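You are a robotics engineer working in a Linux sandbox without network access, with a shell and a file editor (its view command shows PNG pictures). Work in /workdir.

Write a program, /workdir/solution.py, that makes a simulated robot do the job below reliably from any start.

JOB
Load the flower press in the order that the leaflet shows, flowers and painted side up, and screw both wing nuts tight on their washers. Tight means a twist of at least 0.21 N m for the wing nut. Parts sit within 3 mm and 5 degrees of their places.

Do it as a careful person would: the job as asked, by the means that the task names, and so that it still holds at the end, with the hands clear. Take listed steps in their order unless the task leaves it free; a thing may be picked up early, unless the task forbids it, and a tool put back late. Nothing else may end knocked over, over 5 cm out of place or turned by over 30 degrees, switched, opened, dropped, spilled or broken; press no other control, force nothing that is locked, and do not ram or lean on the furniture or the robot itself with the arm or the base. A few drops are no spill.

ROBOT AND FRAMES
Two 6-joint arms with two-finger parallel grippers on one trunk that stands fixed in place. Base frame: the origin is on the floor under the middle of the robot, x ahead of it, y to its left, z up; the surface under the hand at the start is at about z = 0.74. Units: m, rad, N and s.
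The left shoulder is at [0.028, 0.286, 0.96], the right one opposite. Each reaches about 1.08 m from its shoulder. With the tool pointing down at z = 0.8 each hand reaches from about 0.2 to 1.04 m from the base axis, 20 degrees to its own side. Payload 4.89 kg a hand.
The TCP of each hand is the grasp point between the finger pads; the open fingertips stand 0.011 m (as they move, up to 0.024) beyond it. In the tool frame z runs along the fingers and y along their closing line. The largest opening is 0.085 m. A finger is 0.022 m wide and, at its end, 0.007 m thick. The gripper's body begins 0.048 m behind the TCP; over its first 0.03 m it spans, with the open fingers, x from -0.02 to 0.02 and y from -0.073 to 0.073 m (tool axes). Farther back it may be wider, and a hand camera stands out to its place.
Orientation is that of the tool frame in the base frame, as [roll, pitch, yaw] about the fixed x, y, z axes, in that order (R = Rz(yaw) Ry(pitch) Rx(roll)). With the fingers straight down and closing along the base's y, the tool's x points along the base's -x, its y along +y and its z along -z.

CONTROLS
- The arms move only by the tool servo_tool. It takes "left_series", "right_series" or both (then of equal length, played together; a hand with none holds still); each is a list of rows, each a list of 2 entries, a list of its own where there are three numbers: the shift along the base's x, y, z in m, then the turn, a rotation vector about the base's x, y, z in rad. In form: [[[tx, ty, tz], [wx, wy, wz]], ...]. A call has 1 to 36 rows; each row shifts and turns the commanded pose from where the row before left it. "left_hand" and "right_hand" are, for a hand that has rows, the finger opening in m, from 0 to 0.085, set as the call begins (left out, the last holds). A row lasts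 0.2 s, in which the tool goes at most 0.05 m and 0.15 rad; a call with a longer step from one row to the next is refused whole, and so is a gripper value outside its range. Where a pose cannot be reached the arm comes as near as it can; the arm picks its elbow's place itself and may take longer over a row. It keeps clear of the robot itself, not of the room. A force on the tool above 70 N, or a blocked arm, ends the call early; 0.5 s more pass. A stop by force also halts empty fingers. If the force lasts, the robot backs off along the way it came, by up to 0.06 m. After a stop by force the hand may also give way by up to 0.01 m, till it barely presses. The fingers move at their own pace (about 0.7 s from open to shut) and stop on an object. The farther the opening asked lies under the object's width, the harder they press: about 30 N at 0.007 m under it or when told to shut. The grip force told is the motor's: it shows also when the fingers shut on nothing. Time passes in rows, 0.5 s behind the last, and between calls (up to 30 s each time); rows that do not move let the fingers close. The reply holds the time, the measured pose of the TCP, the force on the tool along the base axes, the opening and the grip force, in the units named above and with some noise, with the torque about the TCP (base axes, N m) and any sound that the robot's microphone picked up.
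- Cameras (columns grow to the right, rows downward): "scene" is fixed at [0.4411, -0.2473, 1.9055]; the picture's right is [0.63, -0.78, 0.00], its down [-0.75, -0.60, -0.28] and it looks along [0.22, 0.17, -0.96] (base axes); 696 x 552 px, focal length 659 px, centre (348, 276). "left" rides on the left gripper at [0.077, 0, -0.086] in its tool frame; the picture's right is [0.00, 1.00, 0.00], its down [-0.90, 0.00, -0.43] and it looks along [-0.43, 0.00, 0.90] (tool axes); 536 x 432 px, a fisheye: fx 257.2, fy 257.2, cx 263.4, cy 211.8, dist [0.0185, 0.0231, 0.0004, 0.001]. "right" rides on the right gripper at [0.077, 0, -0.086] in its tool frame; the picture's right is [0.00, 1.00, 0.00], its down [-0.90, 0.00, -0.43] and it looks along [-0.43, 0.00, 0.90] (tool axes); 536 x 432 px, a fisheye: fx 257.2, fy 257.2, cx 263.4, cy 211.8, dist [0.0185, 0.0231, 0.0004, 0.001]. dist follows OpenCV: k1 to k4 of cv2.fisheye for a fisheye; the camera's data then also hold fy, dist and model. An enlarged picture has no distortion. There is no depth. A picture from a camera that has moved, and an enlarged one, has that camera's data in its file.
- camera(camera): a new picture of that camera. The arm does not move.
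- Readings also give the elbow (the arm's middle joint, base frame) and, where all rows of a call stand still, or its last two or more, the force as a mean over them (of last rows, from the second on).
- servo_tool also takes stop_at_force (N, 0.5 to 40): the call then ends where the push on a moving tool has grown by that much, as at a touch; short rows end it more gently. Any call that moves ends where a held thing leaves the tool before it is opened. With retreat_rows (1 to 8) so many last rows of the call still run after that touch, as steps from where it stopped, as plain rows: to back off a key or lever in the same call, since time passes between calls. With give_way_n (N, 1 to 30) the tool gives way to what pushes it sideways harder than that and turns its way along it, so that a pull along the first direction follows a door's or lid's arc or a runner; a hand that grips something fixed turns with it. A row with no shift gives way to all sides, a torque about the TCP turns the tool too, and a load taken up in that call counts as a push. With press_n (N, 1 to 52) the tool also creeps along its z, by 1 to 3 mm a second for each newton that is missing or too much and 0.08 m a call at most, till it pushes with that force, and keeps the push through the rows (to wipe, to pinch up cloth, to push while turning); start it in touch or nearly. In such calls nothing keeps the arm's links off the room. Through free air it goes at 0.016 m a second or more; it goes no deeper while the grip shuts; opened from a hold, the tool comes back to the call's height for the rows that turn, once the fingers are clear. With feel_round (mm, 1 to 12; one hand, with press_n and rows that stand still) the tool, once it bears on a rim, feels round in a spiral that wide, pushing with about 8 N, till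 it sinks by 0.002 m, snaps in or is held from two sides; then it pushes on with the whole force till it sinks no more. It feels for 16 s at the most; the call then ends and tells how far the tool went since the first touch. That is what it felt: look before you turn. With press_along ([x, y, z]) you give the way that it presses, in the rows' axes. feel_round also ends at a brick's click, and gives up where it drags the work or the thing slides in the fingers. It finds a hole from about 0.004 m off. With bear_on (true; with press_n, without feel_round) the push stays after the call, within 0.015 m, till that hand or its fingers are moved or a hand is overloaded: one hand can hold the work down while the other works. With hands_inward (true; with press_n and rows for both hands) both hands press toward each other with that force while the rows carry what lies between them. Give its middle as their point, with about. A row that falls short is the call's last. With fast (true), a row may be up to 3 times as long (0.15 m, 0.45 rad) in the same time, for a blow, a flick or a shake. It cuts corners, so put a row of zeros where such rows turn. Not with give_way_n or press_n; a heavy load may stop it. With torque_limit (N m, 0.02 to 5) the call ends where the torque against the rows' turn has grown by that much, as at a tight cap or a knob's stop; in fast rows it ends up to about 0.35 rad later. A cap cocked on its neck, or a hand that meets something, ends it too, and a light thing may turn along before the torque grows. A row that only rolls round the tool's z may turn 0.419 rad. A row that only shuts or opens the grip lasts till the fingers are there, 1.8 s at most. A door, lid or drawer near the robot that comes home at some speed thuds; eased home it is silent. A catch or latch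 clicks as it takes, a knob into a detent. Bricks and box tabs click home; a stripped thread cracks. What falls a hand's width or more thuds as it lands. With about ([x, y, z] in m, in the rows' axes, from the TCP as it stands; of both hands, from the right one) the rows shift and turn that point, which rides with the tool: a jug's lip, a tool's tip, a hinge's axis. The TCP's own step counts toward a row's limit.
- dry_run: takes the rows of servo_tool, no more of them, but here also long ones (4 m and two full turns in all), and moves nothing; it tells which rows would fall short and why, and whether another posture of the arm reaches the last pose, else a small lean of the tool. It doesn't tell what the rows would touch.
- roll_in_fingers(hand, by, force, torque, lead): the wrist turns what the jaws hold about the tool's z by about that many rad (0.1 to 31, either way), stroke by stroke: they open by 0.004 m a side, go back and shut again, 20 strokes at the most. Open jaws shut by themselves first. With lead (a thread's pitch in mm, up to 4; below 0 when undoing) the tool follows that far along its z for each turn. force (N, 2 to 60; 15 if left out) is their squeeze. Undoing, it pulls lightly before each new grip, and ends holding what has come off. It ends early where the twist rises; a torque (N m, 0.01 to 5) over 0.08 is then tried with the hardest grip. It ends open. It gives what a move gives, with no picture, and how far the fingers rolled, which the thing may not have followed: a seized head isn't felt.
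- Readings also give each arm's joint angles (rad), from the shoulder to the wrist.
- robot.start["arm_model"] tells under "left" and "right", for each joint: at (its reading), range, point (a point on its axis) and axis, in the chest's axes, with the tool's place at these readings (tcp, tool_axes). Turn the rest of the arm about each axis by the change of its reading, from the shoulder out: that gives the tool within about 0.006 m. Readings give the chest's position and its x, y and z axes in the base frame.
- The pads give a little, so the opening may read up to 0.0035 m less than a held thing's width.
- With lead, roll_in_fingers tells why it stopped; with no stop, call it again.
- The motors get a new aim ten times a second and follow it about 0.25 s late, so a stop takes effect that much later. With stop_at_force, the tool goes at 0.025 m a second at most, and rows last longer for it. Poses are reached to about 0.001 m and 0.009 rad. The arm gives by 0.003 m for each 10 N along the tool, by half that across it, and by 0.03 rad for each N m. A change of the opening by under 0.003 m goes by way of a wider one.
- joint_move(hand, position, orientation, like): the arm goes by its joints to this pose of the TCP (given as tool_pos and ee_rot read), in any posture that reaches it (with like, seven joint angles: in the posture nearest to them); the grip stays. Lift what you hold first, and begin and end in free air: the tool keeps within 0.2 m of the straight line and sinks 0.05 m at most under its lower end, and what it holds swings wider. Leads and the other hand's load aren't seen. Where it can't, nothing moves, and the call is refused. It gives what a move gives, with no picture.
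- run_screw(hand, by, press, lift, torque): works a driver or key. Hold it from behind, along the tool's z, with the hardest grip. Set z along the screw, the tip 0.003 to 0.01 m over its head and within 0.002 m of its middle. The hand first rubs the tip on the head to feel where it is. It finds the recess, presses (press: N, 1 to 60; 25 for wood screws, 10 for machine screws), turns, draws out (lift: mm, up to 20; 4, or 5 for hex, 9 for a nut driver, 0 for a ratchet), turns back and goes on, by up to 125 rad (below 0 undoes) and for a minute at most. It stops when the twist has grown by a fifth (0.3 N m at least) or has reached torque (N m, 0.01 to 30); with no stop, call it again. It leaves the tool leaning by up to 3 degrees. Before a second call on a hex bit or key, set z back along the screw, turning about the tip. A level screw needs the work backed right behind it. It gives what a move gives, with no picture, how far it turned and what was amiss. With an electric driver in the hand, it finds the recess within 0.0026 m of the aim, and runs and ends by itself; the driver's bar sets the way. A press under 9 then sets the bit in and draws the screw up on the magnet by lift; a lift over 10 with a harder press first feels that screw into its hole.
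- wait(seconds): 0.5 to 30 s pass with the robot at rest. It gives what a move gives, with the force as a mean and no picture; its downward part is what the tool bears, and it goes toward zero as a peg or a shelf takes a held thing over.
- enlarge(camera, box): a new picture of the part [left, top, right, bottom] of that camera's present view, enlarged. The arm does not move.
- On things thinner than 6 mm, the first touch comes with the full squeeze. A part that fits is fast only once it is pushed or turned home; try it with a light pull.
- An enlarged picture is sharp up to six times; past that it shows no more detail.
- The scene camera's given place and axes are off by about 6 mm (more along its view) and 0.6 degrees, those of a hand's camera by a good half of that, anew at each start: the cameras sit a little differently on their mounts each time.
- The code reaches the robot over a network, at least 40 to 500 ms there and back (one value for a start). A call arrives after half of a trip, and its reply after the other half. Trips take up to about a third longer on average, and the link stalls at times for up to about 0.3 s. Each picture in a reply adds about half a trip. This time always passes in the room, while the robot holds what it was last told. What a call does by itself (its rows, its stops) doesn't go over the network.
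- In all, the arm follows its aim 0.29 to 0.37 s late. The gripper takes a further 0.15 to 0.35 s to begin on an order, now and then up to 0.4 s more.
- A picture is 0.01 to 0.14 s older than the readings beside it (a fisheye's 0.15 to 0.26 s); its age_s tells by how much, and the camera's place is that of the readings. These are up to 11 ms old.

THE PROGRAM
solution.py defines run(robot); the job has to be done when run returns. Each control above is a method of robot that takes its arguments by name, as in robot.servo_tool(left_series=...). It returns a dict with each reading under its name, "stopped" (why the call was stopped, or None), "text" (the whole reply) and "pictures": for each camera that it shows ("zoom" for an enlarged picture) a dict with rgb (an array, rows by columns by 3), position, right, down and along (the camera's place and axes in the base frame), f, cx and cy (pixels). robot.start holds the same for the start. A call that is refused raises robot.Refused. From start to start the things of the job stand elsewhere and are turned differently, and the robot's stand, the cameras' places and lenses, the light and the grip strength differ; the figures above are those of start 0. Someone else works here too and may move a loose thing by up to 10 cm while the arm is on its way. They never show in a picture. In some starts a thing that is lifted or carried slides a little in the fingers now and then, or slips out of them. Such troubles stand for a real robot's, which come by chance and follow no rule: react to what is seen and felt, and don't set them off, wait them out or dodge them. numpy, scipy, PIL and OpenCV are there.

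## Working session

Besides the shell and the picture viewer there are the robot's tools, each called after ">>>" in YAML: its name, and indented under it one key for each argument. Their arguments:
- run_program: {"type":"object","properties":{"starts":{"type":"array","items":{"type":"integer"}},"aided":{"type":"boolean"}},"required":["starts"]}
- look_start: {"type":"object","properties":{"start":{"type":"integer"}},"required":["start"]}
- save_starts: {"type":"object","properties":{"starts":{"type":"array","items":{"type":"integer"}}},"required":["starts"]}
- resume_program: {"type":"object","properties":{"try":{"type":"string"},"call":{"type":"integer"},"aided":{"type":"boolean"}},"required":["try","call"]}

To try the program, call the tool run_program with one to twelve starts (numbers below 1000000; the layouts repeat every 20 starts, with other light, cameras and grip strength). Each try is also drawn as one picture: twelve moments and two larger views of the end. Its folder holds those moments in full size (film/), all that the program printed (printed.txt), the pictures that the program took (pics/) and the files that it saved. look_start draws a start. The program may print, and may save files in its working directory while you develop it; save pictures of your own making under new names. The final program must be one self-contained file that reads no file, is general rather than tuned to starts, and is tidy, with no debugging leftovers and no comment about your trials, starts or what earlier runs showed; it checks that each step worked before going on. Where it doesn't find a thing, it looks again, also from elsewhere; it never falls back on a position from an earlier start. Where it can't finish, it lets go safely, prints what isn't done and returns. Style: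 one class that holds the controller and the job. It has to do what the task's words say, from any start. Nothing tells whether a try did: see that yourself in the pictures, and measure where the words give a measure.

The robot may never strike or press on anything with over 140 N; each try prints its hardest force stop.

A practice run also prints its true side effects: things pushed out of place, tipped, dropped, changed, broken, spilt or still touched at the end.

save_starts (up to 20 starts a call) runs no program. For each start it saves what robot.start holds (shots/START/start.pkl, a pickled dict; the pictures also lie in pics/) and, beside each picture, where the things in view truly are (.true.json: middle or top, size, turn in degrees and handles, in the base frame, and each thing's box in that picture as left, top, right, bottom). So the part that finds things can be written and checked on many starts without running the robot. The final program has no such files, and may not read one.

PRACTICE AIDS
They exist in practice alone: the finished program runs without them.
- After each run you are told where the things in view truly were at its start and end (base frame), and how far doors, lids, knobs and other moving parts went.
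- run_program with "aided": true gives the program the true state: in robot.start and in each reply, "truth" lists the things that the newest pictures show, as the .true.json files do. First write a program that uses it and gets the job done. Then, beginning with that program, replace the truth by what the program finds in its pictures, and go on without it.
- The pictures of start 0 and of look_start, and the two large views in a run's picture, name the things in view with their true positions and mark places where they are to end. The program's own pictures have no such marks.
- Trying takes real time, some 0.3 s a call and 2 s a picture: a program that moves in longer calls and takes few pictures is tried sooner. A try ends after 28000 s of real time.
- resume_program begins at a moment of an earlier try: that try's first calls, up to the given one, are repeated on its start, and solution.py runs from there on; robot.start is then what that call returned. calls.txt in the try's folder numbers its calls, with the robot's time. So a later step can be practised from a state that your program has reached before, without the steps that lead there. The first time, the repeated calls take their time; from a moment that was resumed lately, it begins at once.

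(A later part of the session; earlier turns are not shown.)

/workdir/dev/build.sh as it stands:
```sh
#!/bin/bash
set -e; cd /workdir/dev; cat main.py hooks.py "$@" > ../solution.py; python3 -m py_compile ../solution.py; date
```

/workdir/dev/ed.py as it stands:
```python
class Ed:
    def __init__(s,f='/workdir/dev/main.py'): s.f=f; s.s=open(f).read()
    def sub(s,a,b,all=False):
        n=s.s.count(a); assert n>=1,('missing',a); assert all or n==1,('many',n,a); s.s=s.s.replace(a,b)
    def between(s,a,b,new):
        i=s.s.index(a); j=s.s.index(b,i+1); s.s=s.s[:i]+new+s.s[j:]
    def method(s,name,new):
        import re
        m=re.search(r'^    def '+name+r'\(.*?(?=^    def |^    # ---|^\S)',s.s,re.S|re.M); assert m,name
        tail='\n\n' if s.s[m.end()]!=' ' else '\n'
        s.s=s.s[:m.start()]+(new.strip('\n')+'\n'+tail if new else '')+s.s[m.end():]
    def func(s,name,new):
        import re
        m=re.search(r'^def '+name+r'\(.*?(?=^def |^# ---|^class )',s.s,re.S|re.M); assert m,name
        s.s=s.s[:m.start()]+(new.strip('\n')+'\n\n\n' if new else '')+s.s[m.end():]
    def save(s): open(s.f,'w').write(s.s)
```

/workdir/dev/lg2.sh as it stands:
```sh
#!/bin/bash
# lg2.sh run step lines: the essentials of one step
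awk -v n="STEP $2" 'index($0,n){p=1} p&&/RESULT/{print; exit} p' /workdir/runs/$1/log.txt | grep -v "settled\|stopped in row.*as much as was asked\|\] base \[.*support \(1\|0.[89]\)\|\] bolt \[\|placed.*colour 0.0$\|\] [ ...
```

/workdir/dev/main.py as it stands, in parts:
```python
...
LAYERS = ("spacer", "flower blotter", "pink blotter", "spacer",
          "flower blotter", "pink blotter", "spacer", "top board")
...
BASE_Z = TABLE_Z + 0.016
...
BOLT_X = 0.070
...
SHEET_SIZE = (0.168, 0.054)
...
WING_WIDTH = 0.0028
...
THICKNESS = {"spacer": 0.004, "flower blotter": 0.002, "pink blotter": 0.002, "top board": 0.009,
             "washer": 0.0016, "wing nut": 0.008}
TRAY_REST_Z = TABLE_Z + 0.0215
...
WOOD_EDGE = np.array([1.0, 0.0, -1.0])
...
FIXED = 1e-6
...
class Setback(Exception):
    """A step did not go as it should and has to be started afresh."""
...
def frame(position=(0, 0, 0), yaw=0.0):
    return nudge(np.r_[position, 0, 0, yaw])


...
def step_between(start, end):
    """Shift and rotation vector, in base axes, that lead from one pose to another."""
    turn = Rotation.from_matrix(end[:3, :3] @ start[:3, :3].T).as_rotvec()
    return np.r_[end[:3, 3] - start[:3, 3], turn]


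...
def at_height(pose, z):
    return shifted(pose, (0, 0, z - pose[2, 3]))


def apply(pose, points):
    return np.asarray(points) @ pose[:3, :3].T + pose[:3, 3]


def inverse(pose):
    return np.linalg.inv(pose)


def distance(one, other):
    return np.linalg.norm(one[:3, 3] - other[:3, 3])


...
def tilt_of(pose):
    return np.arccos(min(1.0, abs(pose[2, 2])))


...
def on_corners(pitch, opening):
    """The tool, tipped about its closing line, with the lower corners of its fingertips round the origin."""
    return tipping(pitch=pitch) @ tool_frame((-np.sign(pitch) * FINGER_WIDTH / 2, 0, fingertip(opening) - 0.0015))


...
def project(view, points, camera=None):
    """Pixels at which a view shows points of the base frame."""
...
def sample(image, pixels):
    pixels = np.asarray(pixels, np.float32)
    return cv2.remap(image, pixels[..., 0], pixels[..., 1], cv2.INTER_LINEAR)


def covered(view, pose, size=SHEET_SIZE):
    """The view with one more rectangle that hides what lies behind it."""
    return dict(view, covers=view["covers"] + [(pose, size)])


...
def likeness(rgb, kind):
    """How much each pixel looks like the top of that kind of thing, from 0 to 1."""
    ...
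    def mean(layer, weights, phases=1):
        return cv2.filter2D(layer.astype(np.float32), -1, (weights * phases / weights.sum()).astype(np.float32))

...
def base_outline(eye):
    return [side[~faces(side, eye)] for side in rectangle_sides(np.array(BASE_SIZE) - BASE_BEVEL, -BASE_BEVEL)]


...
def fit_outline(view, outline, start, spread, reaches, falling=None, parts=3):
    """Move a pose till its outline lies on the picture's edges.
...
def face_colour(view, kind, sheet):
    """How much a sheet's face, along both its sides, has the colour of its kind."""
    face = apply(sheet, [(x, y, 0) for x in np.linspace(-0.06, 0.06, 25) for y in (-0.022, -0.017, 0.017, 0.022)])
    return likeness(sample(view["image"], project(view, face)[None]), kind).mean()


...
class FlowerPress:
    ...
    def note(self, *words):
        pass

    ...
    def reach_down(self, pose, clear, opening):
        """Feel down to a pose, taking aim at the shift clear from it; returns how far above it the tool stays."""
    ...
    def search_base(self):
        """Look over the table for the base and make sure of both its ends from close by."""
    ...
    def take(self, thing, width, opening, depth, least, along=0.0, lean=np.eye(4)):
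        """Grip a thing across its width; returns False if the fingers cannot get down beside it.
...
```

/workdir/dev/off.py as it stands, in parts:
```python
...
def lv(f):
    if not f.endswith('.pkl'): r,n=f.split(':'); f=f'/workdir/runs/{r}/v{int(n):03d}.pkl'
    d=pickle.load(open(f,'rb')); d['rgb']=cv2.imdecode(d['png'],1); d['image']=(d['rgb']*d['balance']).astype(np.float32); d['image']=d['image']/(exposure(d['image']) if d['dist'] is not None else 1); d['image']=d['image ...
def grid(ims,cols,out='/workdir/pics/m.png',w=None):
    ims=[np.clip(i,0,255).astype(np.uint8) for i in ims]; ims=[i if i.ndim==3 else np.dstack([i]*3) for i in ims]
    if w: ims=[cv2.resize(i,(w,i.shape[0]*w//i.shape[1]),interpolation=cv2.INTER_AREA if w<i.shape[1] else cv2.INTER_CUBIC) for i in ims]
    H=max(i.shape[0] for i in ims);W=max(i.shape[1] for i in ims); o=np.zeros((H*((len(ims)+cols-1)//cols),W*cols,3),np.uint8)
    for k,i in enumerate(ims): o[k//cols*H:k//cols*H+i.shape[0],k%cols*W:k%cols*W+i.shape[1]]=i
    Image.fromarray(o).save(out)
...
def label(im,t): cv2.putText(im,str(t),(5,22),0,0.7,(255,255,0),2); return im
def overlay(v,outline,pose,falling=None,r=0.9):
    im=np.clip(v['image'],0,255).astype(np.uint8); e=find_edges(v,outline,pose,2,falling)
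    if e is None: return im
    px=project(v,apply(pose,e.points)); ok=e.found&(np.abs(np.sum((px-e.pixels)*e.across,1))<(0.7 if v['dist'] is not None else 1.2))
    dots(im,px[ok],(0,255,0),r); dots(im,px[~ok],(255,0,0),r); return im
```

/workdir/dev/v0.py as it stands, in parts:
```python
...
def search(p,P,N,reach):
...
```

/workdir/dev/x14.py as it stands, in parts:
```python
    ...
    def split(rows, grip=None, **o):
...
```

View /workdir/pics/m.png

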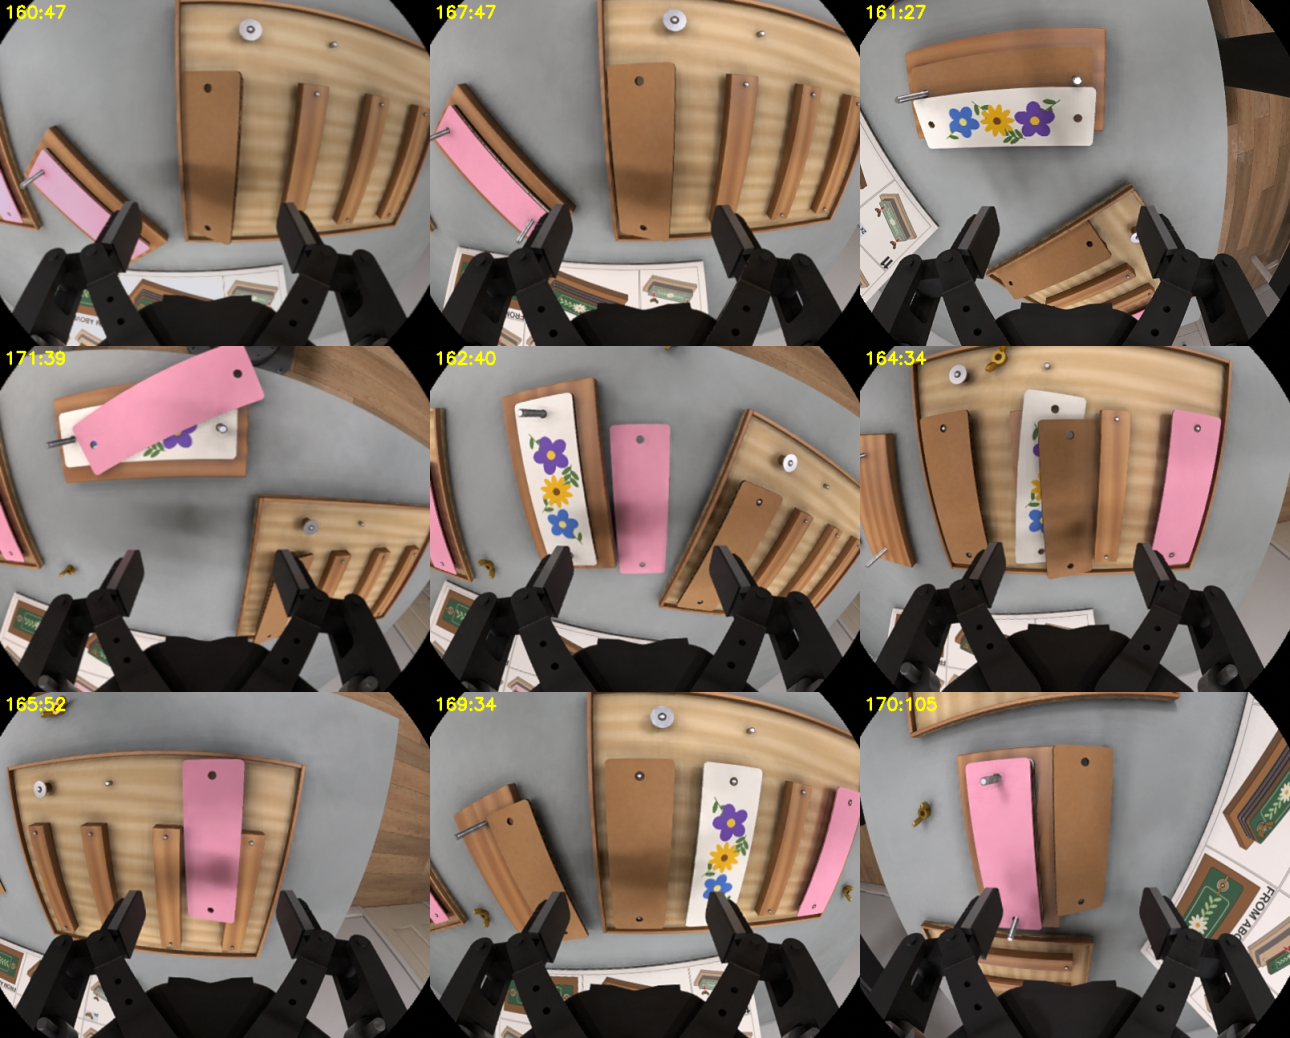

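```bash
cd /workdir; cat > dev/t44.py <<'E'
import re,glob,numpy as np,collections
S=collections.defaultdict(list)
for f in sorted(glob.glob('/workdir/runs/03[0-5]_*/log.txt')+glob.glob('/workdir/runs/027_*/log.txt')):
    L=open(f).read().split('\n'); laid=False; n=None
    for l in L:
        m=re.search(r'STEP layer (\d)',l)
        if m: n=int(m[1])
        if '] down [' in l: laid=True
        if 'SETBACK' in l: laid=False
        m=re.search(r'v(\d+)\] placed \[([^\]]*)\] support ([\d.]+) colour ([\d.]+)',l)
        if m:
            p=np.array(m[2].split(),float); S[(laid,n)].append((float(m[4]),float(m[3]),np.hypot(*p[:2]),p[2],f.split('/')[3]+':'+m[1])); laid=False
for k in sorted(S):
    a=np.array([s[:4] for s in S[k]])
    print(k,len(a),'colour',np.round(np.percentile(a[:,0],[0,5,50,95,100]),2),'support',np.round(np.percentile(a[:,1],[0,5,50,95,100]),2),'xy',np.round(a[:,2].max(),1),'z',a[:,3].min(),a[:,3].max())
print([ (k[1],s) for k in S if not k[0] and k[1]>1 for s in S[k] if s[0]>0.25])
E
python3 dev/t44.py; dev/lg2.sh 035_start165 "layer 3" 200 | awk '/take depth/{printf "%s%s/%s ", (t?"":"take "), $4, $6; t=1; next} {if(t)print ""; t=0; print}' | sed -n '24,44p'
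```

```text
(False, 1) 11 colour [0.71 0.72 0.77 0.79 0.79] support [0.18 0.18 0.23 0.29 0.31] xy 2.0 z -4.0 -1.6
(False, 2) 11 colour [0.   0.   0.   0.16 0.32] support [0.48 0.53 0.74 0.78 0.78] xy 1.0 z -2.7 0.5
(False, 3) 21 colour [0.   0.   0.   0.09 0.68] support [0.45 0.48 0.89 0.94 0.96] xy 1.0 z -2.6 -0.4
(False, 4) 18 colour [0.   0.   0.   0.01 0.05] support [0.72 0.73 0.81 0.91 0.92] xy 0.9 z -5.7 -2.4
(False, 5) 7 colour [0.   0.   0.   0.17 0.24] support [0.66 0.68 0.75 0.78 0.78] xy 0.4 z -1.7 0.5
(False, 6) 4 colour [0.   0.   0.   0.16 0.19] support [0.83 0.84 0.88 0.89 0.89] xy 0.8 z -1.4 -1.3
(False, 7) 2 colour [0. 0. 0. 0. 0.] support [0.75 0.76 0.82 0.88 0.89] xy 0.6 z -2.9 -1.5
(False, 8) 1 colour [0. 0. 0. 0. 0.] support [0.6 0.6 0.6 0.6 0.6] xy 0.3 z -7.3 -7.3
(True, 1) 58 colour [0.94 0.95 0.98 0.99 0.99] support [0.56 0.62 0.73 0.82 0.84] xy 1.3 z -0.9 0.4
(True, 2) 57 colour [0.53 0.72 0.77 0.86 0.88] support [0.83 0.87 0.9  0.93 0.94] xy 1.2 z 0.2 1.6
(True, 3) 54 colour [1. 1. 1. 1. 1.] support [0.7  0.75 0.86 0.9  0.92] xy 1.0 z -0.1 3.5
(True, 4) 52 colour [0.93 0.95 0.98 0.99 0.99] support [0.71 0.73 0.82 0.9  0.92] xy 1.2 z -0.9 2.4
(True, 5) 52 colour [0.71 0.77 0.83 0.86 0.88] support [0.86 0.87 0.89 0.92 0.93] xy 0.9 z 0.1 2.1
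(True, 6) 52 colour [0.62 1.   1.   1.   1.  ] support [0.58 0.78 0.86 0.91 0.93] xy 0.9 z -0.2 11.5
(True, 7) 51 colour [0.87 0.9  0.97 0.98 0.99] support [0.66 0.7  0.81 0.91 0.92] xy 1.4 z -0.6 2.3
(True, 8) 51 colour [0.78 0.8  0.87 0.93 0.94] support [0.72 0.74 0.81 0.88 0.91] xy 1.3 z -1.2 1.0
[(2, (0.32, 0.48, np.float64(0.58309518948453), np.float64(0.5), '035_start161:27')), (3, (0.68, 0.72, np.float64(0.5385164807134504), np.float64(-1.0), '035_start171:39'))]
[v43] grip 0.0534 19.0 [-1.7, 2.8, 3.0] [-52.73   0.    46.91]
[v43]  7 (left hand): the held thing left the tool; [0.5166, 0.3588, 0.8467]
[v43] SETBACK slip
[v44] base [ 0.5747 -0.0833  0.756 ] 0.1194 support 0.77 3
[v46] sheet [0.5858 0.3682 0.7577] 0.005 tilt [0.018 0.275] support 1.0 colour 1.0
take -0.0134/0 -0.0132/0.04 -0.0125/0.07 
[v46] pushed -1 0.0006 [ 0.0165 -0.0002  0.0003] [0.7, 0.0, -1.0]
[v48] sheet [0.5689 0.3643 0.7574] 0.027 tilt [0.014 0.273] support 1.0 colour 1.0
take -0.0137/0 -0.0133/0.04 -0.0/-0.07 
[v48] tipped: short 0.0042
[v48] grip 0.0537 18.9 [1.1, 0.8, 1.8] [-53.79   0.    46.2 ]
[v49] held [-54.47   0.69  46.63] [-124.  446.    9.] support 0.9
[v49] base [ 0.5748 -0.0836  0.756 ] 0.1193 support 0.6 1
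[v49] SETBACK the press base has moved
[v50] base [ 0.5748 -0.0831  0.756 ] 0.1198 support 0.77 3
[v50] placed [-0.1  0.7 -1.5  0.9  7.  -2.9] support 0.9 colour 0.01
[v52] sheet [0.5711 0.3644 0.7577] 0.041 tilt [0.021 0.258] support 1.0 colour 1.0
take -0.0134/0 -0.012/0.04 -0.0003/-0.07 
[v52] tipped: short 0.0041
[v52] grip 0.0536 19.2 [-0.2, -0.1, 3.1] [-51.84   0.    46.67]
[v53] held [-51.94   0.22  47.09] [-100.  455.    8.] support 0.89
```

```bash
cd /workdir; grep -n "placed" runs/03[0-5]_*/log.txt runs/027_*/log.txt | grep "colour 0.62\|colour 0.53\|colour 0.6[0-9]" | cut -c1-170; python3 - <<'E'
import re,glob,numpy as np
for f in sorted(glob.glob('/workdir/runs/03[0-5]_*/log.txt')+glob.glob('/workdir/runs/027_*/log.txt')):
    for l in open(f):
        m=re.search(r'v(\d+)\] placed \[([^\]]*)\] support ([\d.]+) colour ([\d.]+)',l)
        if m and float(m[4])>.5 and float(m[3])>.4:
            p=np.array(m[2].split(),float)
            if p[2]>2.0 or np.abs(p[3:5]).max()>25: print(f.split('/')[3],l.strip())
E
```

```text
runs/034_start149/log.txt:117:[158 268s v49] placed [ 0.2  0.   2.9 -6.8 19.5  5.2] support 0.78 colour 0.62
runs/035_start171/log.txt:94:[132 198s v39] placed [ 0.2 -0.5 -1.   2.1  8.5 -3.1] support 0.72 colour 0.68
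runs/027_start204/log.txt:50:[74 128s v26] placed [ 0.5 -0.8  1.4  1.5  6.8 -0.6] support 0.83 colour 0.53
027_start200 [90 190s v31] placed [-0.1  0.3  2.5 -6.8 16.4 -6.5] support 0.9 colour 1.0
027_start203 [94 179s v31] placed [ 0.2  0.2  3.   0.5 35.9 -1.7] support 0.77 colour 1.0
027_start205 [127 219s v42] placed [ 1.2  0.2  2.2 -2.9 30.4  7.2] support 0.85 colour 0.98
027_start206 [54 101s v21] placed [  0.2  -0.1  -0.6 -32.7 -13.6  -1.5] support 0.69 colour 0.99
027_start208 [188 294s v56] placed [ 0.8 -0.3  2.3 18.3 44.2  9. ] support 0.69 colour 0.98
030_start124 [118 210s v38] placed [ 0.6  0.2  2.2  1.7 28.4  1.2] support 0.78 colour 0.98
030_start138 [94 147s v31] placed [-0.2  0.1  2.1  3.6 21.9 -3.5] support 0.84 colour 1.0
031_start216 [193 321s v58] placed [ 0.5  0.4  1.3  1.8 26.9  0.1] support 0.78 colour 0.98
031_start220 [91 181s v31] placed [ 0.2  0.2  2.4 -6.6 13.2 -0.7] support 0.87 colour 1.0
031_start220 [155 311s v47] placed [ 0.8 -0.2  3.7  9.  42.4  3.7] support 0.76 colour 1.0
031_start220 [173 348s v52] placed [ 1.3 -0.6  2.2  2.1 26.2 -0.8] support 0.84 colour 0.87
031_start230 [97 152s v31] placed [ 0.4 -0.3  3.3  0.5 40.2 -5.1] support 0.77 colour 1.0
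034_start141 [94 164s v31] placed [ 0.6 -0.2  2.3 -0.2 22.8 -4.2] support 0.85 colour 1.0
034_start143 [94 184s v31] placed [-0.3 -0.   2.  -2.8 27.7 -2.3] support 0.81 colour 1.0
034_start143 [156 310s v47] placed [ 0.6 -0.5  2.2  3.3 26.1 -0.4] support 0.86 colour 1.0
034_start144 [107 177s v33] placed [ 1.  -0.1  2.8  0.2 33.  -2.5] support 0.74 colour 1.0
034_start146 [163 258s v50] placed [ 0.7 -0.   2.2  1.2 28.9 -1.4] support 0.87 colour 1.0
034_start149 [139 236s v44] placed [-0.4 -0.7  2.1 -6.   8.9 -0.6] support 0.93 colour 0.81
034_start149 [158 268s v49] placed [ 0.2  0.   2.9 -6.8 19.5  5.2] support 0.78 colour 0.62
034_start151 [55 99s v22] placed [ -0.1   1.   -0.4 -30.4  -3.9   0.3] support 0.7 colour 0.97
035_start163 [317 564s v61] placed [ 0.8 -0.1  3.5 -2.4 38.8 -0.7] support 0.73 colour 1.0
035_start166 [290 493s v67] placed [ -0.   -0.9  11.5 -25.7 120.8  19.6] support 0.58 colour 1.0
035_start170 [172 266s v50] placed [ 0.1  0.3  2.4 -3.3 11.6 -0.3] support 0.72 colour 0.97
```

```bash
cd /workdir/dev; cat > t45.py <<'E'
from off import *
import re
def quad(view,kind,sheet):
    face=apply(sheet,[(x,y,0) for y in (-0.02,0.02) for x in np.linspace(-0.078,0.078,48)])
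    return likeness(sample(view["image"], project(view, face)[None]), kind).reshape(6,-1).mean(1)
R=[]
for f in sorted(glob.glob('/workdir/runs/03[1-5]_*/log.txt')+glob.glob('/workdir/runs/027_*/log.txt')):
    n=None
    for l in open(f):
        m=re.search(r'STEP layer (\d)',l)
        if m: n=int(m[1])
        m=re.search(r'v(\d+)\] placed \[([^\]]*)\] support ([\d.]+) colour ([\d.]+)',l)
        if m and float(m[4])>.25 and n in (2,3,5,6,8) and (float(m[4])<.8 or np.random.rand()<.15):
            r=f.split('/')[3]; v=lv(f'{r}:{m[1]}'); k=LAYERS[n-1]
            q=quad(v,k,v['base']@frame((0,0,v['stack']+THICKNESS[k])))
            R.append((q.min(),r,m[1],k,m[4],np.round(q,2)))
R.sort(key=lambda r:r[0])
for r in R[:12]: print(r[1:])
print(len(R))
E
python3 t45.py
```

```text
('035_start161', '27', 'flower blotter', '0.32', array([0.  , 0.  , 0.  , 0.76, 0.59, 0.81], dtype=float32))
('035_start171', '39', 'pink blotter', '0.68', array([1.  , 1.  , 0.48, 0.  , 0.41, 0.56], dtype=float32))
('034_start149', '49', 'pink blotter', '0.62', array([1.  , 0.97, 0.17, 0.92, 0.46, 0.05], dtype=float32))
('034_start151', '58', 'top board', '0.78', array([0.51, 0.21, 0.62, 1.  , 1.  , 0.96], dtype=float32))
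('035_start168', '84', 'top board', '0.8', array([0.62, 0.25, 0.59, 0.96, 1.  , 1.  ], dtype=float32))
('031_start227', '57', 'top board', '0.79', array([0.96, 1.  , 0.98, 0.62, 0.26, 0.75], dtype=float32))
('027_start204', '26', 'flower blotter', '0.53', array([0.62, 0.51, 0.5 , 0.73, 0.4 , 0.5 ], dtype=float32))
('027_start204', '42', 'flower blotter', '0.71', array([0.88, 0.76, 0.73, 0.75, 0.53, 0.74], dtype=float32))
('035_start167', '40', 'flower blotter', '0.73', array([0.81, 0.8 , 0.82, 0.83, 0.55, 0.83], dtype=float32))
('035_start160', '37', 'flower blotter', '0.75', array([0.85, 0.83, 0.89, 0.89, 0.55, 0.88], dtype=float32))
('031_start219', '28', 'flower blotter', '0.72', array([0.82, 0.82, 0.83, 0.8 , 0.56, 0.81], dtype=float32))
('027_start205', '28', 'flower blotter', '0.72', array([0.81, 0.83, 0.88, 0.7 , 0.57, 0.88], dtype=float32))
73
```

```bash
cd /workdir; python3 - <<'E'
import re,glob
for f in sorted(glob.glob('/workdir/runs/035_*/log.txt')):
    cur=None
    for l in open(f):
        if 'STEP' in l: kind=l.split('layer')[1].strip()[:10]; dropped=False
        if 'DROP' in l: dropped=True; cur=None
        m=re.search(r'sheet \[\s*([^\]]*)\].*tilt \[\s*([^\]]*)\]',l)
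        if m: sh=(m[1].split()[2],' '.join(m[2].split()))
        m=re.search(r'take depth (\S+) along (\S+)',l)
        if m: tk=m[1]+'/'+m[2]; tipped=''
        if 'tipped' in l: tipped='TIP '+l.split()[-1]
        m=re.search(r'\] grip (\S+) (\S+)',l)
        if m and dropped: cur=[f.split('start')[1][:3],kind,*sh,tk,tipped,'w',m[1]]
        m=re.search(r'\] held .*support (\S+)',l)
        if m and cur: cur.append('h'+m[1])
        if cur and ('SETBACK' in l or '] down' in l):
            print(*cur,'OK' if 'down' in l else l.split('SETBACK')[1].strip()[:20]); cur=None
E
```

```text
160 1 spacer 0.769 -0.01 -0.033 0.0031/0 TIP 0.0046 w 0.054 h0.74 h0.68 OK
160 2 flower b 0.758 0.108 0.269 0.001/0 TIP 0.0047 w 0.0491 the part has slipped
160 2 flower b 0.7574 0.099 0.274 0.003/-0.04 TIP 0.0033 w 0.0541 h0.63 h0.78 h0.91 h0.74 OK
161 1 spacer 0.7543 -0.07 0.206 0.0035/0 TIP 0.003 w 0.0541 h0.96 h0.75 OK
161 3 pink blo 0.7633 -0.001 0.007 0.0098/-0.04  w 0.0534 h0.73 the press base has m
161 3 pink blo 0.7635 0.004 -0.002 0.0105/-0.04  w 0.0537 h0.71 the press base has m
161 3 pink blo 0.7635 0. 0.007 0.0091/-0.04  w 0.054 h0.72 the press base has m
161 3 pink blo 0.7634 0. -0.001 0.0085/-0.04  w 0.054 h0.72 the press base has m
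162 1 spacer 0.7434 -0.001 -0.004 0.0031/-0.07 TIP 0.0041 w 0.0539 h0.76 h0.76 h0.78 h0.76 OK
162 2 flower b 0.7663 -0.002 -0.073 0.0017/0 TIP 0.004 w 0.0541 h0.88 h0.82 OK
163 1 spacer 0.7695 -0.002 0.002 0.0069/0  w 0.0482 the part has slipped
163 1 spacer 0.7634 -0.09 0.305 0.0067/0  w 0.0535 h0.52 h0.46 h0.5 h0.46 h0.48 h0.55 h0.51 h0.5 the spacer does not 
163 1 spacer 0.7623 -0.078 0.305 0.0059/0  w 0.0531 h0.55 h0.54 OK
163 3 pink blo 0.7467 -0.004 -0.179 0.0005/0.07 TIP 0.0042 w 0.0493 the part has slipped
163 3 pink blo 0.7423 0.003 -0.04 0.0023/0.04 TIP 0.0045 w 0.0535 h0.85 h0.85 OK
163 5 flower b 0.7718 0.001 -0.133 0.0015/0 TIP 0.0045 w 0.0539 h0.78 h0.74 OK
163 6 pink blo 0.7642 0. 0.007 0.0093/-0.04  w 0.0542 h0.68 h0.62 OK
163 7 spacer 0.7613 -0.004 0.596 -0.0005/-0.07 TIP 0.005 w 0.0504 the part has slipped
163 7 spacer 0.7542 0.003 0.406 -0.0001/-0.04 TIP 0.0042 w 0.0542 h0.89 h0.79 OK
163 8 top boar 0.7703 0.004 -0.011 0.0175/-0.04  w 0.0536 h0.92 h0.89 OK
164 1 spacer 0.7612 -0.024 -0.187 0.0084/-0.07  w 0.0463 the part has slipped
165 1 spacer 0.7653 0.004 0.005 0.0106/0  w 0.0537 h0.77 h0.66 OK
165 3 pink blo 0.7576 -0.009 0.09 0.0069/-0.07  w 0.0486 the part has slipped
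165 3 pink blo 0.7561 0.006 0.269 -0.0006/-0.07 TIP 0.0044 w 0.0534 the part has slipped
165 3 pink blo 0.7574 0.014 0.273 -0.0/-0.07 TIP 0.0042 w 0.0537 h0.9 the press base has m
165 3 pink blo 0.7577 0.021 0.258 -0.0003/-0.07 TIP 0.0041 w 0.0536 h0.89 the press base has m
166 1 spacer 0.765 0.006 0.002 0.0112/0  w 0.0535 h0.75 h0.74 OK
166 2 flower b 0.764 -0.005 0.004 0.0102/-0.04  w 0.0538 h0.82 h0.81 OK
166 3 pink blo 0.7639 -0.001 -0.007 0.0093/-0.04  w 0.0538 h0.68 h0.76 OK
166 4 spacer 0.7526 -0.014 -0.315 0.0019/0 TIP 0.0043 w 0.0539 h0.71 h0.94 h0.96 h0.53 OK
166 6 pink blo 0.7502 0.005 -0.341 -0.0004/0 TIP 0.0043 w 0.0537 h0.73 h0.35 OK
167 1 spacer 0.765 0.004 0.001 0.0114/-0.04  w 0.0541 h0.8 h0.73 OK
167 2 flower b 0.7521 0.024 0.326 0.0006/0 TIP 0.004 w 0.0535 h0.9 the press base has m
167 2 flower b 0.7522 0.028 0.313 0.001/0 TIP 0.0037 w 0.054 h0.91 the press base has m
167 2 flower b 0.7521 0.029 0.306 0.0013/0 TIP 0.0041 w 0.0541 h0.89 h0.85 OK
168 2 flower b 0.7647 -0.064 0.122 0.0021/0 TIP 0.0035 w 0.0539 the part has slipped
168 2 flower b 0.7641 -0.069 0.11 0.0038/-0.04 TIP 0.0038 w 0.0541 h0.93 h0.84 OK
168 3 pink blo 0.7671 0.033 -0.048 0.001/0 TIP 0.0043 w 0.0466 the part has slipped
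168 3 pink blo 0.7666 0.028 -0.042 0.0045/-0.04 TIP 0.0045 w 0.0539 h0.53 h0.76 h0.79 h0.76 OK
168 4 spacer 0.768 -0.179 -0.333 0.008/-0.04  w 0.0547 h0.85 h0.8 h0.86 h0.81 OK
168 5 flower b 0.7698 0.014 0.148 0.005/-0.04  w 0.0539 h0.71 h0.75 h0.76 h0.66 OK
168 6 pink blo 0.765 0.012 -0.252 0.0008/0 TIP 0.0041 w 0.0541 h0.92 h0.84 OK
169 1 spacer 0.7654 -0.001 -0.004 0.0115/0  w 0.0536 h0.81 h0.79 OK
170 3 pink blo 0.766 -0.028 -0.034 0.0037/0 TIP 0.0041 w 0.0543 the part has slipped
170 3 pink blo 0.7624 -0.16 -0.268 0.0064/0  w 0.0545 h0.92 h0.79 OK
170 4 spacer 0.7589 -0.105 0.241 0.0081/-0.04  w 0.0543 h0.9 h0.84 OK
170 5 flower b 0.764 -0.002 -0.007 0.0088/-0.04  w 0.0538 h0.84 h0.82 OK
170 6 pink blo 0.7609 -0.12 -0.348 0.0021/0 TIP 0.0044 w 0.0539 h0.84 h0.79 OK
170 7 spacer 0.7517 0.004 -0.325 0.0006/0 TIP 0.0047 w 0.0539 h0.96 the press base has m
170 7 spacer 0.7518 0.004 -0.329 0.0007/0 TIP 0.0047 w 0.0541 h0.98 the press base has m
170 7 spacer 0.7518 0.005 -0.335 0.0004/0 TIP 0.0046 w 0.0544 h0.98 the press base has m
170 7 spacer 0.752 0.006 -0.338 0.0005/0 TIP 0.0048 w 0.0539 h0.94 the press base has m
171 2 flower b 0.768 -0.002 0.006 0.0015/0 TIP 0.0027 w 0.0541 h0.54 h0.83 h0.71 h0.83 OK
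171 3 pink blo 0.766 0.035 0.033 0.0092/0  w 0.0528 h0.35 the part has slipped
```

```bash
cd /workdir; grep -h -B1 "press base has moved" runs/035_start{167,170,165}/log.txt runs/03[0-4]_*/log.txt runs/027_*/log.txt | grep "base \[" | cut -c1-120; cd dev; cat > t46.py <<'E'
from off import *
import re
ims=[]
for r in ('035_start167','035_start170'):
    L=open(f'/workdir/runs/{r}/log.txt').read().split('\n'); i=[k for k,l in enumerate(L) if 'press base has moved' in l][0]
    n=int(re.search(r' v(\d+)',L[i])[1]); v=lv(f'{r}:{n}')
    ims.append(label(overlay(covered(covered(v,v['tool']@v['held']),v['base']@frame((0,0,v['stack']))),base_outline,v['base'],WOOD_EDGE),f'{r}:{n}'))
grid(ims,2)
E
python3 t46.py
```

```text
[99 155s v30] base [0.6512 0.0413 0.756 ] 0.6305 support 0.0 1
[121 193s v34] base [0.6516 0.0406 0.756 ] 0.6252 support 0.0 1
[338 540s v88] base [ 0.5727 -0.0508  0.756 ] -1.5258 support 0.0 1
[363 584s v94] base [ 0.5709 -0.048   0.756 ] -1.5238 support 0.0 1
[390 631s v100] base [ 0.5707 -0.048   0.756 ] -1.5268 support 0.0 1
[416 677s v106] base [ 0.5701 -0.0479  0.756 ] -1.5262 support 0.0 1
[251 432s v49] base [ 0.5748 -0.0836  0.756 ] 0.1193 support 0.6 1
[280 488s v53] base [ 0.5748 -0.0838  0.756 ] 0.1187 support 0.63 1
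```

View /workdir/pics/m.png

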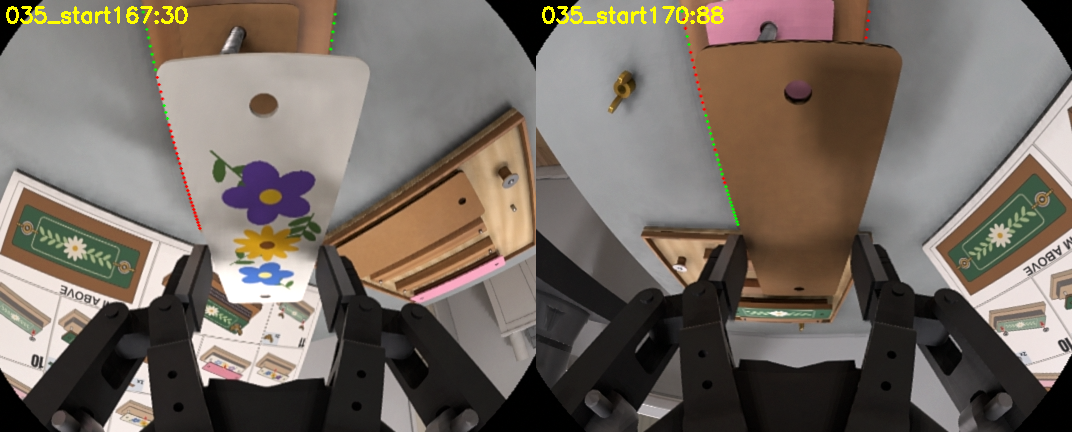

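```bash
cd /workdir/dev; cat > e20.py <<'E'
from ed import Ed
e=Ed()
e.func('face_colour','''
def face_colours(view, kind, sheet):
    """How much each of six patches along both sides of a sheet's face has the colour of its kind."""
    face = apply(sheet, [(x, side * y, 0) for side in (-1, 1) for x in np.linspace(-0.072, 0.072, 30) for y in (0.017, 0.022)])
    return likeness(sample(view["image"], project(view, face)[None]), kind).reshape(6, -1).mean(1)
''')
e.sub('round(face_colour(view, kind, sheet), 2))','round(face_colours(view, kind, sheet).mean(), 2))')
e.sub('face_colour(view, kind, sheet) < 0.3','face_colours(view, kind, sheet).mean() < 0.3')
e.sub('colour = face_colour(view, kind, place)','colours = face_colours(view, kind, place)')
e.sub('"colour", round(colour, 2))','"colour", round(colours.mean(), 2), round(colours.min(), 2))')
e.sub('''        lies = colour > 0.25 and (laid or support > 0.45 and np.linalg.norm((sheet - place)[:2, 3]) < 0.003)
''','''        fits = colours.min() > 0.15 and support > 0.45 and np.linalg.norm((sheet - place)[:2, 3]) < 0.003
        lies = fits or laid and colours.mean() > 0.25
''')
e.method('fit_base','''
    def fit_base(self, view, pose, sides, sink=FIXED, reaches=(10, 6, 3, 2), known=None):
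        """The base's pose near a guess, or None unless so many of its sides show there.

        Less will do for finding it at a known pose: a fallen sheet may hide a side.
        """
        if any(len(side) == 0 for side in base_outline(apply(inverse(pose), view["camera"][:3, 3]))):
            sides = min(sides, 2)
        view = covered(view, pose @ frame((0, 0, self.stack)))
        pose, support = fit_outline(view, base_outline, pose, [0.004, 0.004, sink, FIXED, FIXED, 0.04],
                                    reaches, WOOD_EDGE, sides)
        self.note("base", np.round(pose[:3, 3], 4), round(yaw_of(pose), 4), "support", round(support, 2), sides)
        return pose if support > (0.45 if same_place(pose, known) else 0.7) else None
''')
e.sub('''def yaw_of(pose):''','''def same_place(pose, known):
    return known is not None and distance(pose, known) + BOLT_X * abs(step_between(known, pose)[5]) < 0.0025


def yaw_of(pose):''')
e.sub("pose = self.fit_base(view, pose, sides, 0.005)","pose = self.fit_base(view, pose, sides, 0.005, known=self.base)")
e.sub('''                self.search_base()
            else:
                self.base = at_height(pose, BASE_Z)
        raise''','''                self.search_base()
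            elif same_place(pose, self.base):
                return view
            else:
                self.base = at_height(pose, BASE_Z)
        raise''')
e.sub('''            base = self.fit_base(covered(view, view["tool"] @ self.held), self.base, 1, reaches=(6, 3, 2))
            if base is None:
                raise Setback("the press base has moved")
            self.base = base
''','''            view = covered(view, view["tool"] @ self.held)
            base = self.fit_base(view, self.base, 1, reaches=(6, 3, 2), known=self.base)
            if base is not None:
                self.base = base
            elif tilt_of(self.held) < 0.2:
                raise Setback("the press base has moved")
''')
e.sub('''"""Bring the held sheet's holes over both bolts and a little way down them."""''','''"""Bring the held sheet's holes over both bolts and a little way down them.

        The base is checked beside the sheet, which may hide it altogether from a tipped hand.
        """''')
e.sub("for way in (-1, -1, 1, 1, 1):","for way in (-1, -1, -1, 1, 1, 1, 1):")
e.sub('''        """Push a sheet a little way along its length, by the high corner of the other end."""
        corner = apply(sheet, (-way * (SHEET_SIZE[0] / 2 + 0.0135), np.sign(sheet[2, 1]) * 0.017, 0))''',
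'''        """Push a sheet a little way along its length by its other end, there by the high corner if it lies aslant."""
        corner = apply(sheet, (-way * (SHEET_SIZE[0] / 2 + 0.0135), np.clip(0.12 * sheet[2, 1], -0.017, 0.017), 0))''')
e.sub('''        return self.take(sheet, SHEET_SIZE[1], 0.06, THICKNESS[kind] + 0.0075, -0.0007, along, lean)''',
'''        on_another = sheet[2, 3] - THICKNESS[kind] - abs(sheet[2, 1]) * 0.013 > TRAY_REST_Z + 0.0017
        depth = THICKNESS[kind] + (0.001 if on_another else 0.0075)
        return self.take(sheet, SHEET_SIZE[1], 0.06, depth, -0.0007, along, lean)''')
e.sub('''        The hand leans with the sheet, as far as the wall allows and a fingertip still gets beside the low edge.
''','''        The hand leans with the sheet, as far as the wall allows and a fingertip still gets beside the low edge.
        It reaches well below the sheet, unless that lies so high that another may be under it.
''')
e.sub('''        depth -= self.reach_down(goal, up * (high - low + max(depth, 0.008) + 0.004), opening)
        self.note("take depth", round(depth, 4), "along", along, "lean", round(tilt_of(lean), 2))
        if depth < least:
            return False
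        if depth < 0.0045 and width > WING_WIDTH:
            goal, squeeze = upright @ frame((0, 0, low - depth - 0.003)) @ on_corners(-0.45, opening), 0.005
''','''        reached = depth - self.reach_down(goal, up * (high - low + max(depth, 0.008) + 0.004), opening)
        self.note("take depth", round(reached, 4), "along", along, "lean", round(tilt_of(lean), 2), "of", round(depth, 4))
        if reached < least:
            return False
        if reached < 0.0045 and width > WING_WIDTH:
            corners = upright @ frame((0, 0, low - min(reached + 0.003, depth - 0.001)))
            goal, squeeze = corners @ on_corners(-0.45, opening), 0.005
''')
e.save()
E
python3 e20.py; python3 - <<'E'
import re,glob,numpy as np
T={'spacer':.004,'flower blotter':.002,'pink blotter':.002,'top board':.009}; Z=[]
for f in sorted(glob.glob('/workdir/runs/03[0-4]_*/log.txt')+glob.glob('/workdir/runs/027_*/log.txt')):
    for l in open(f):
        m=re.search(r'STEP layer \d \((.*)\)',l)
        if m: k=m[1]; first=True
        m=re.search(r'sheet \[\s*([^\]]*)\].*support (\S+)',l)
        if m and first and float(m[2])>.68: Z.append((float(m[1].split()[2])-T[k],k,f.split('/')[3])); first=False
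for k in T: print(k,np.round(np.percentile([z[0] for z in Z if z[1]==k],[0,5,50,95,99,100]),4))
E
```

```text
spacer [0.7606 0.761  0.7614 0.7619 0.7626 0.7627]
flower blotter [0.7613 0.7615 0.762  0.7626 0.763  0.7632]
pink blotter [0.7612 0.7615 0.7619 0.7622 0.7624 0.7625]
top board [0.7607 0.761  0.7613 0.7616 0.7617 0.7617]
```

```bash
cd /workdir/dev; cat > e21.py <<'E'
from ed import Ed
e=Ed()
e.sub('''        on_another = sheet[2, 3] - THICKNESS[kind] - abs(sheet[2, 1]) * 0.013 > TRAY_REST_Z + 0.0017
        depth = THICKNESS[kind] + (0.001 if on_another else 0.0075)
''','''        raised = sheet[2, 3] - THICKNESS[kind] - abs(sheet[2, 1]) * 0.013 > TRAY_REST_Z + 0.0017
        depth = THICKNESS[kind] + (0.001 if raised and self.spoilt else 0.0075)
''')
e.sub("unless that lies so high that another may be under it.","unless that has fallen and lies so high that another may be under it.")
e.save()
E
python3 e21.py; python3 -m pyflakes main.py 2>&1 | head; ./build.sh
```

```text
python3.13: No module named pyflakes
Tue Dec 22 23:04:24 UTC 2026
```

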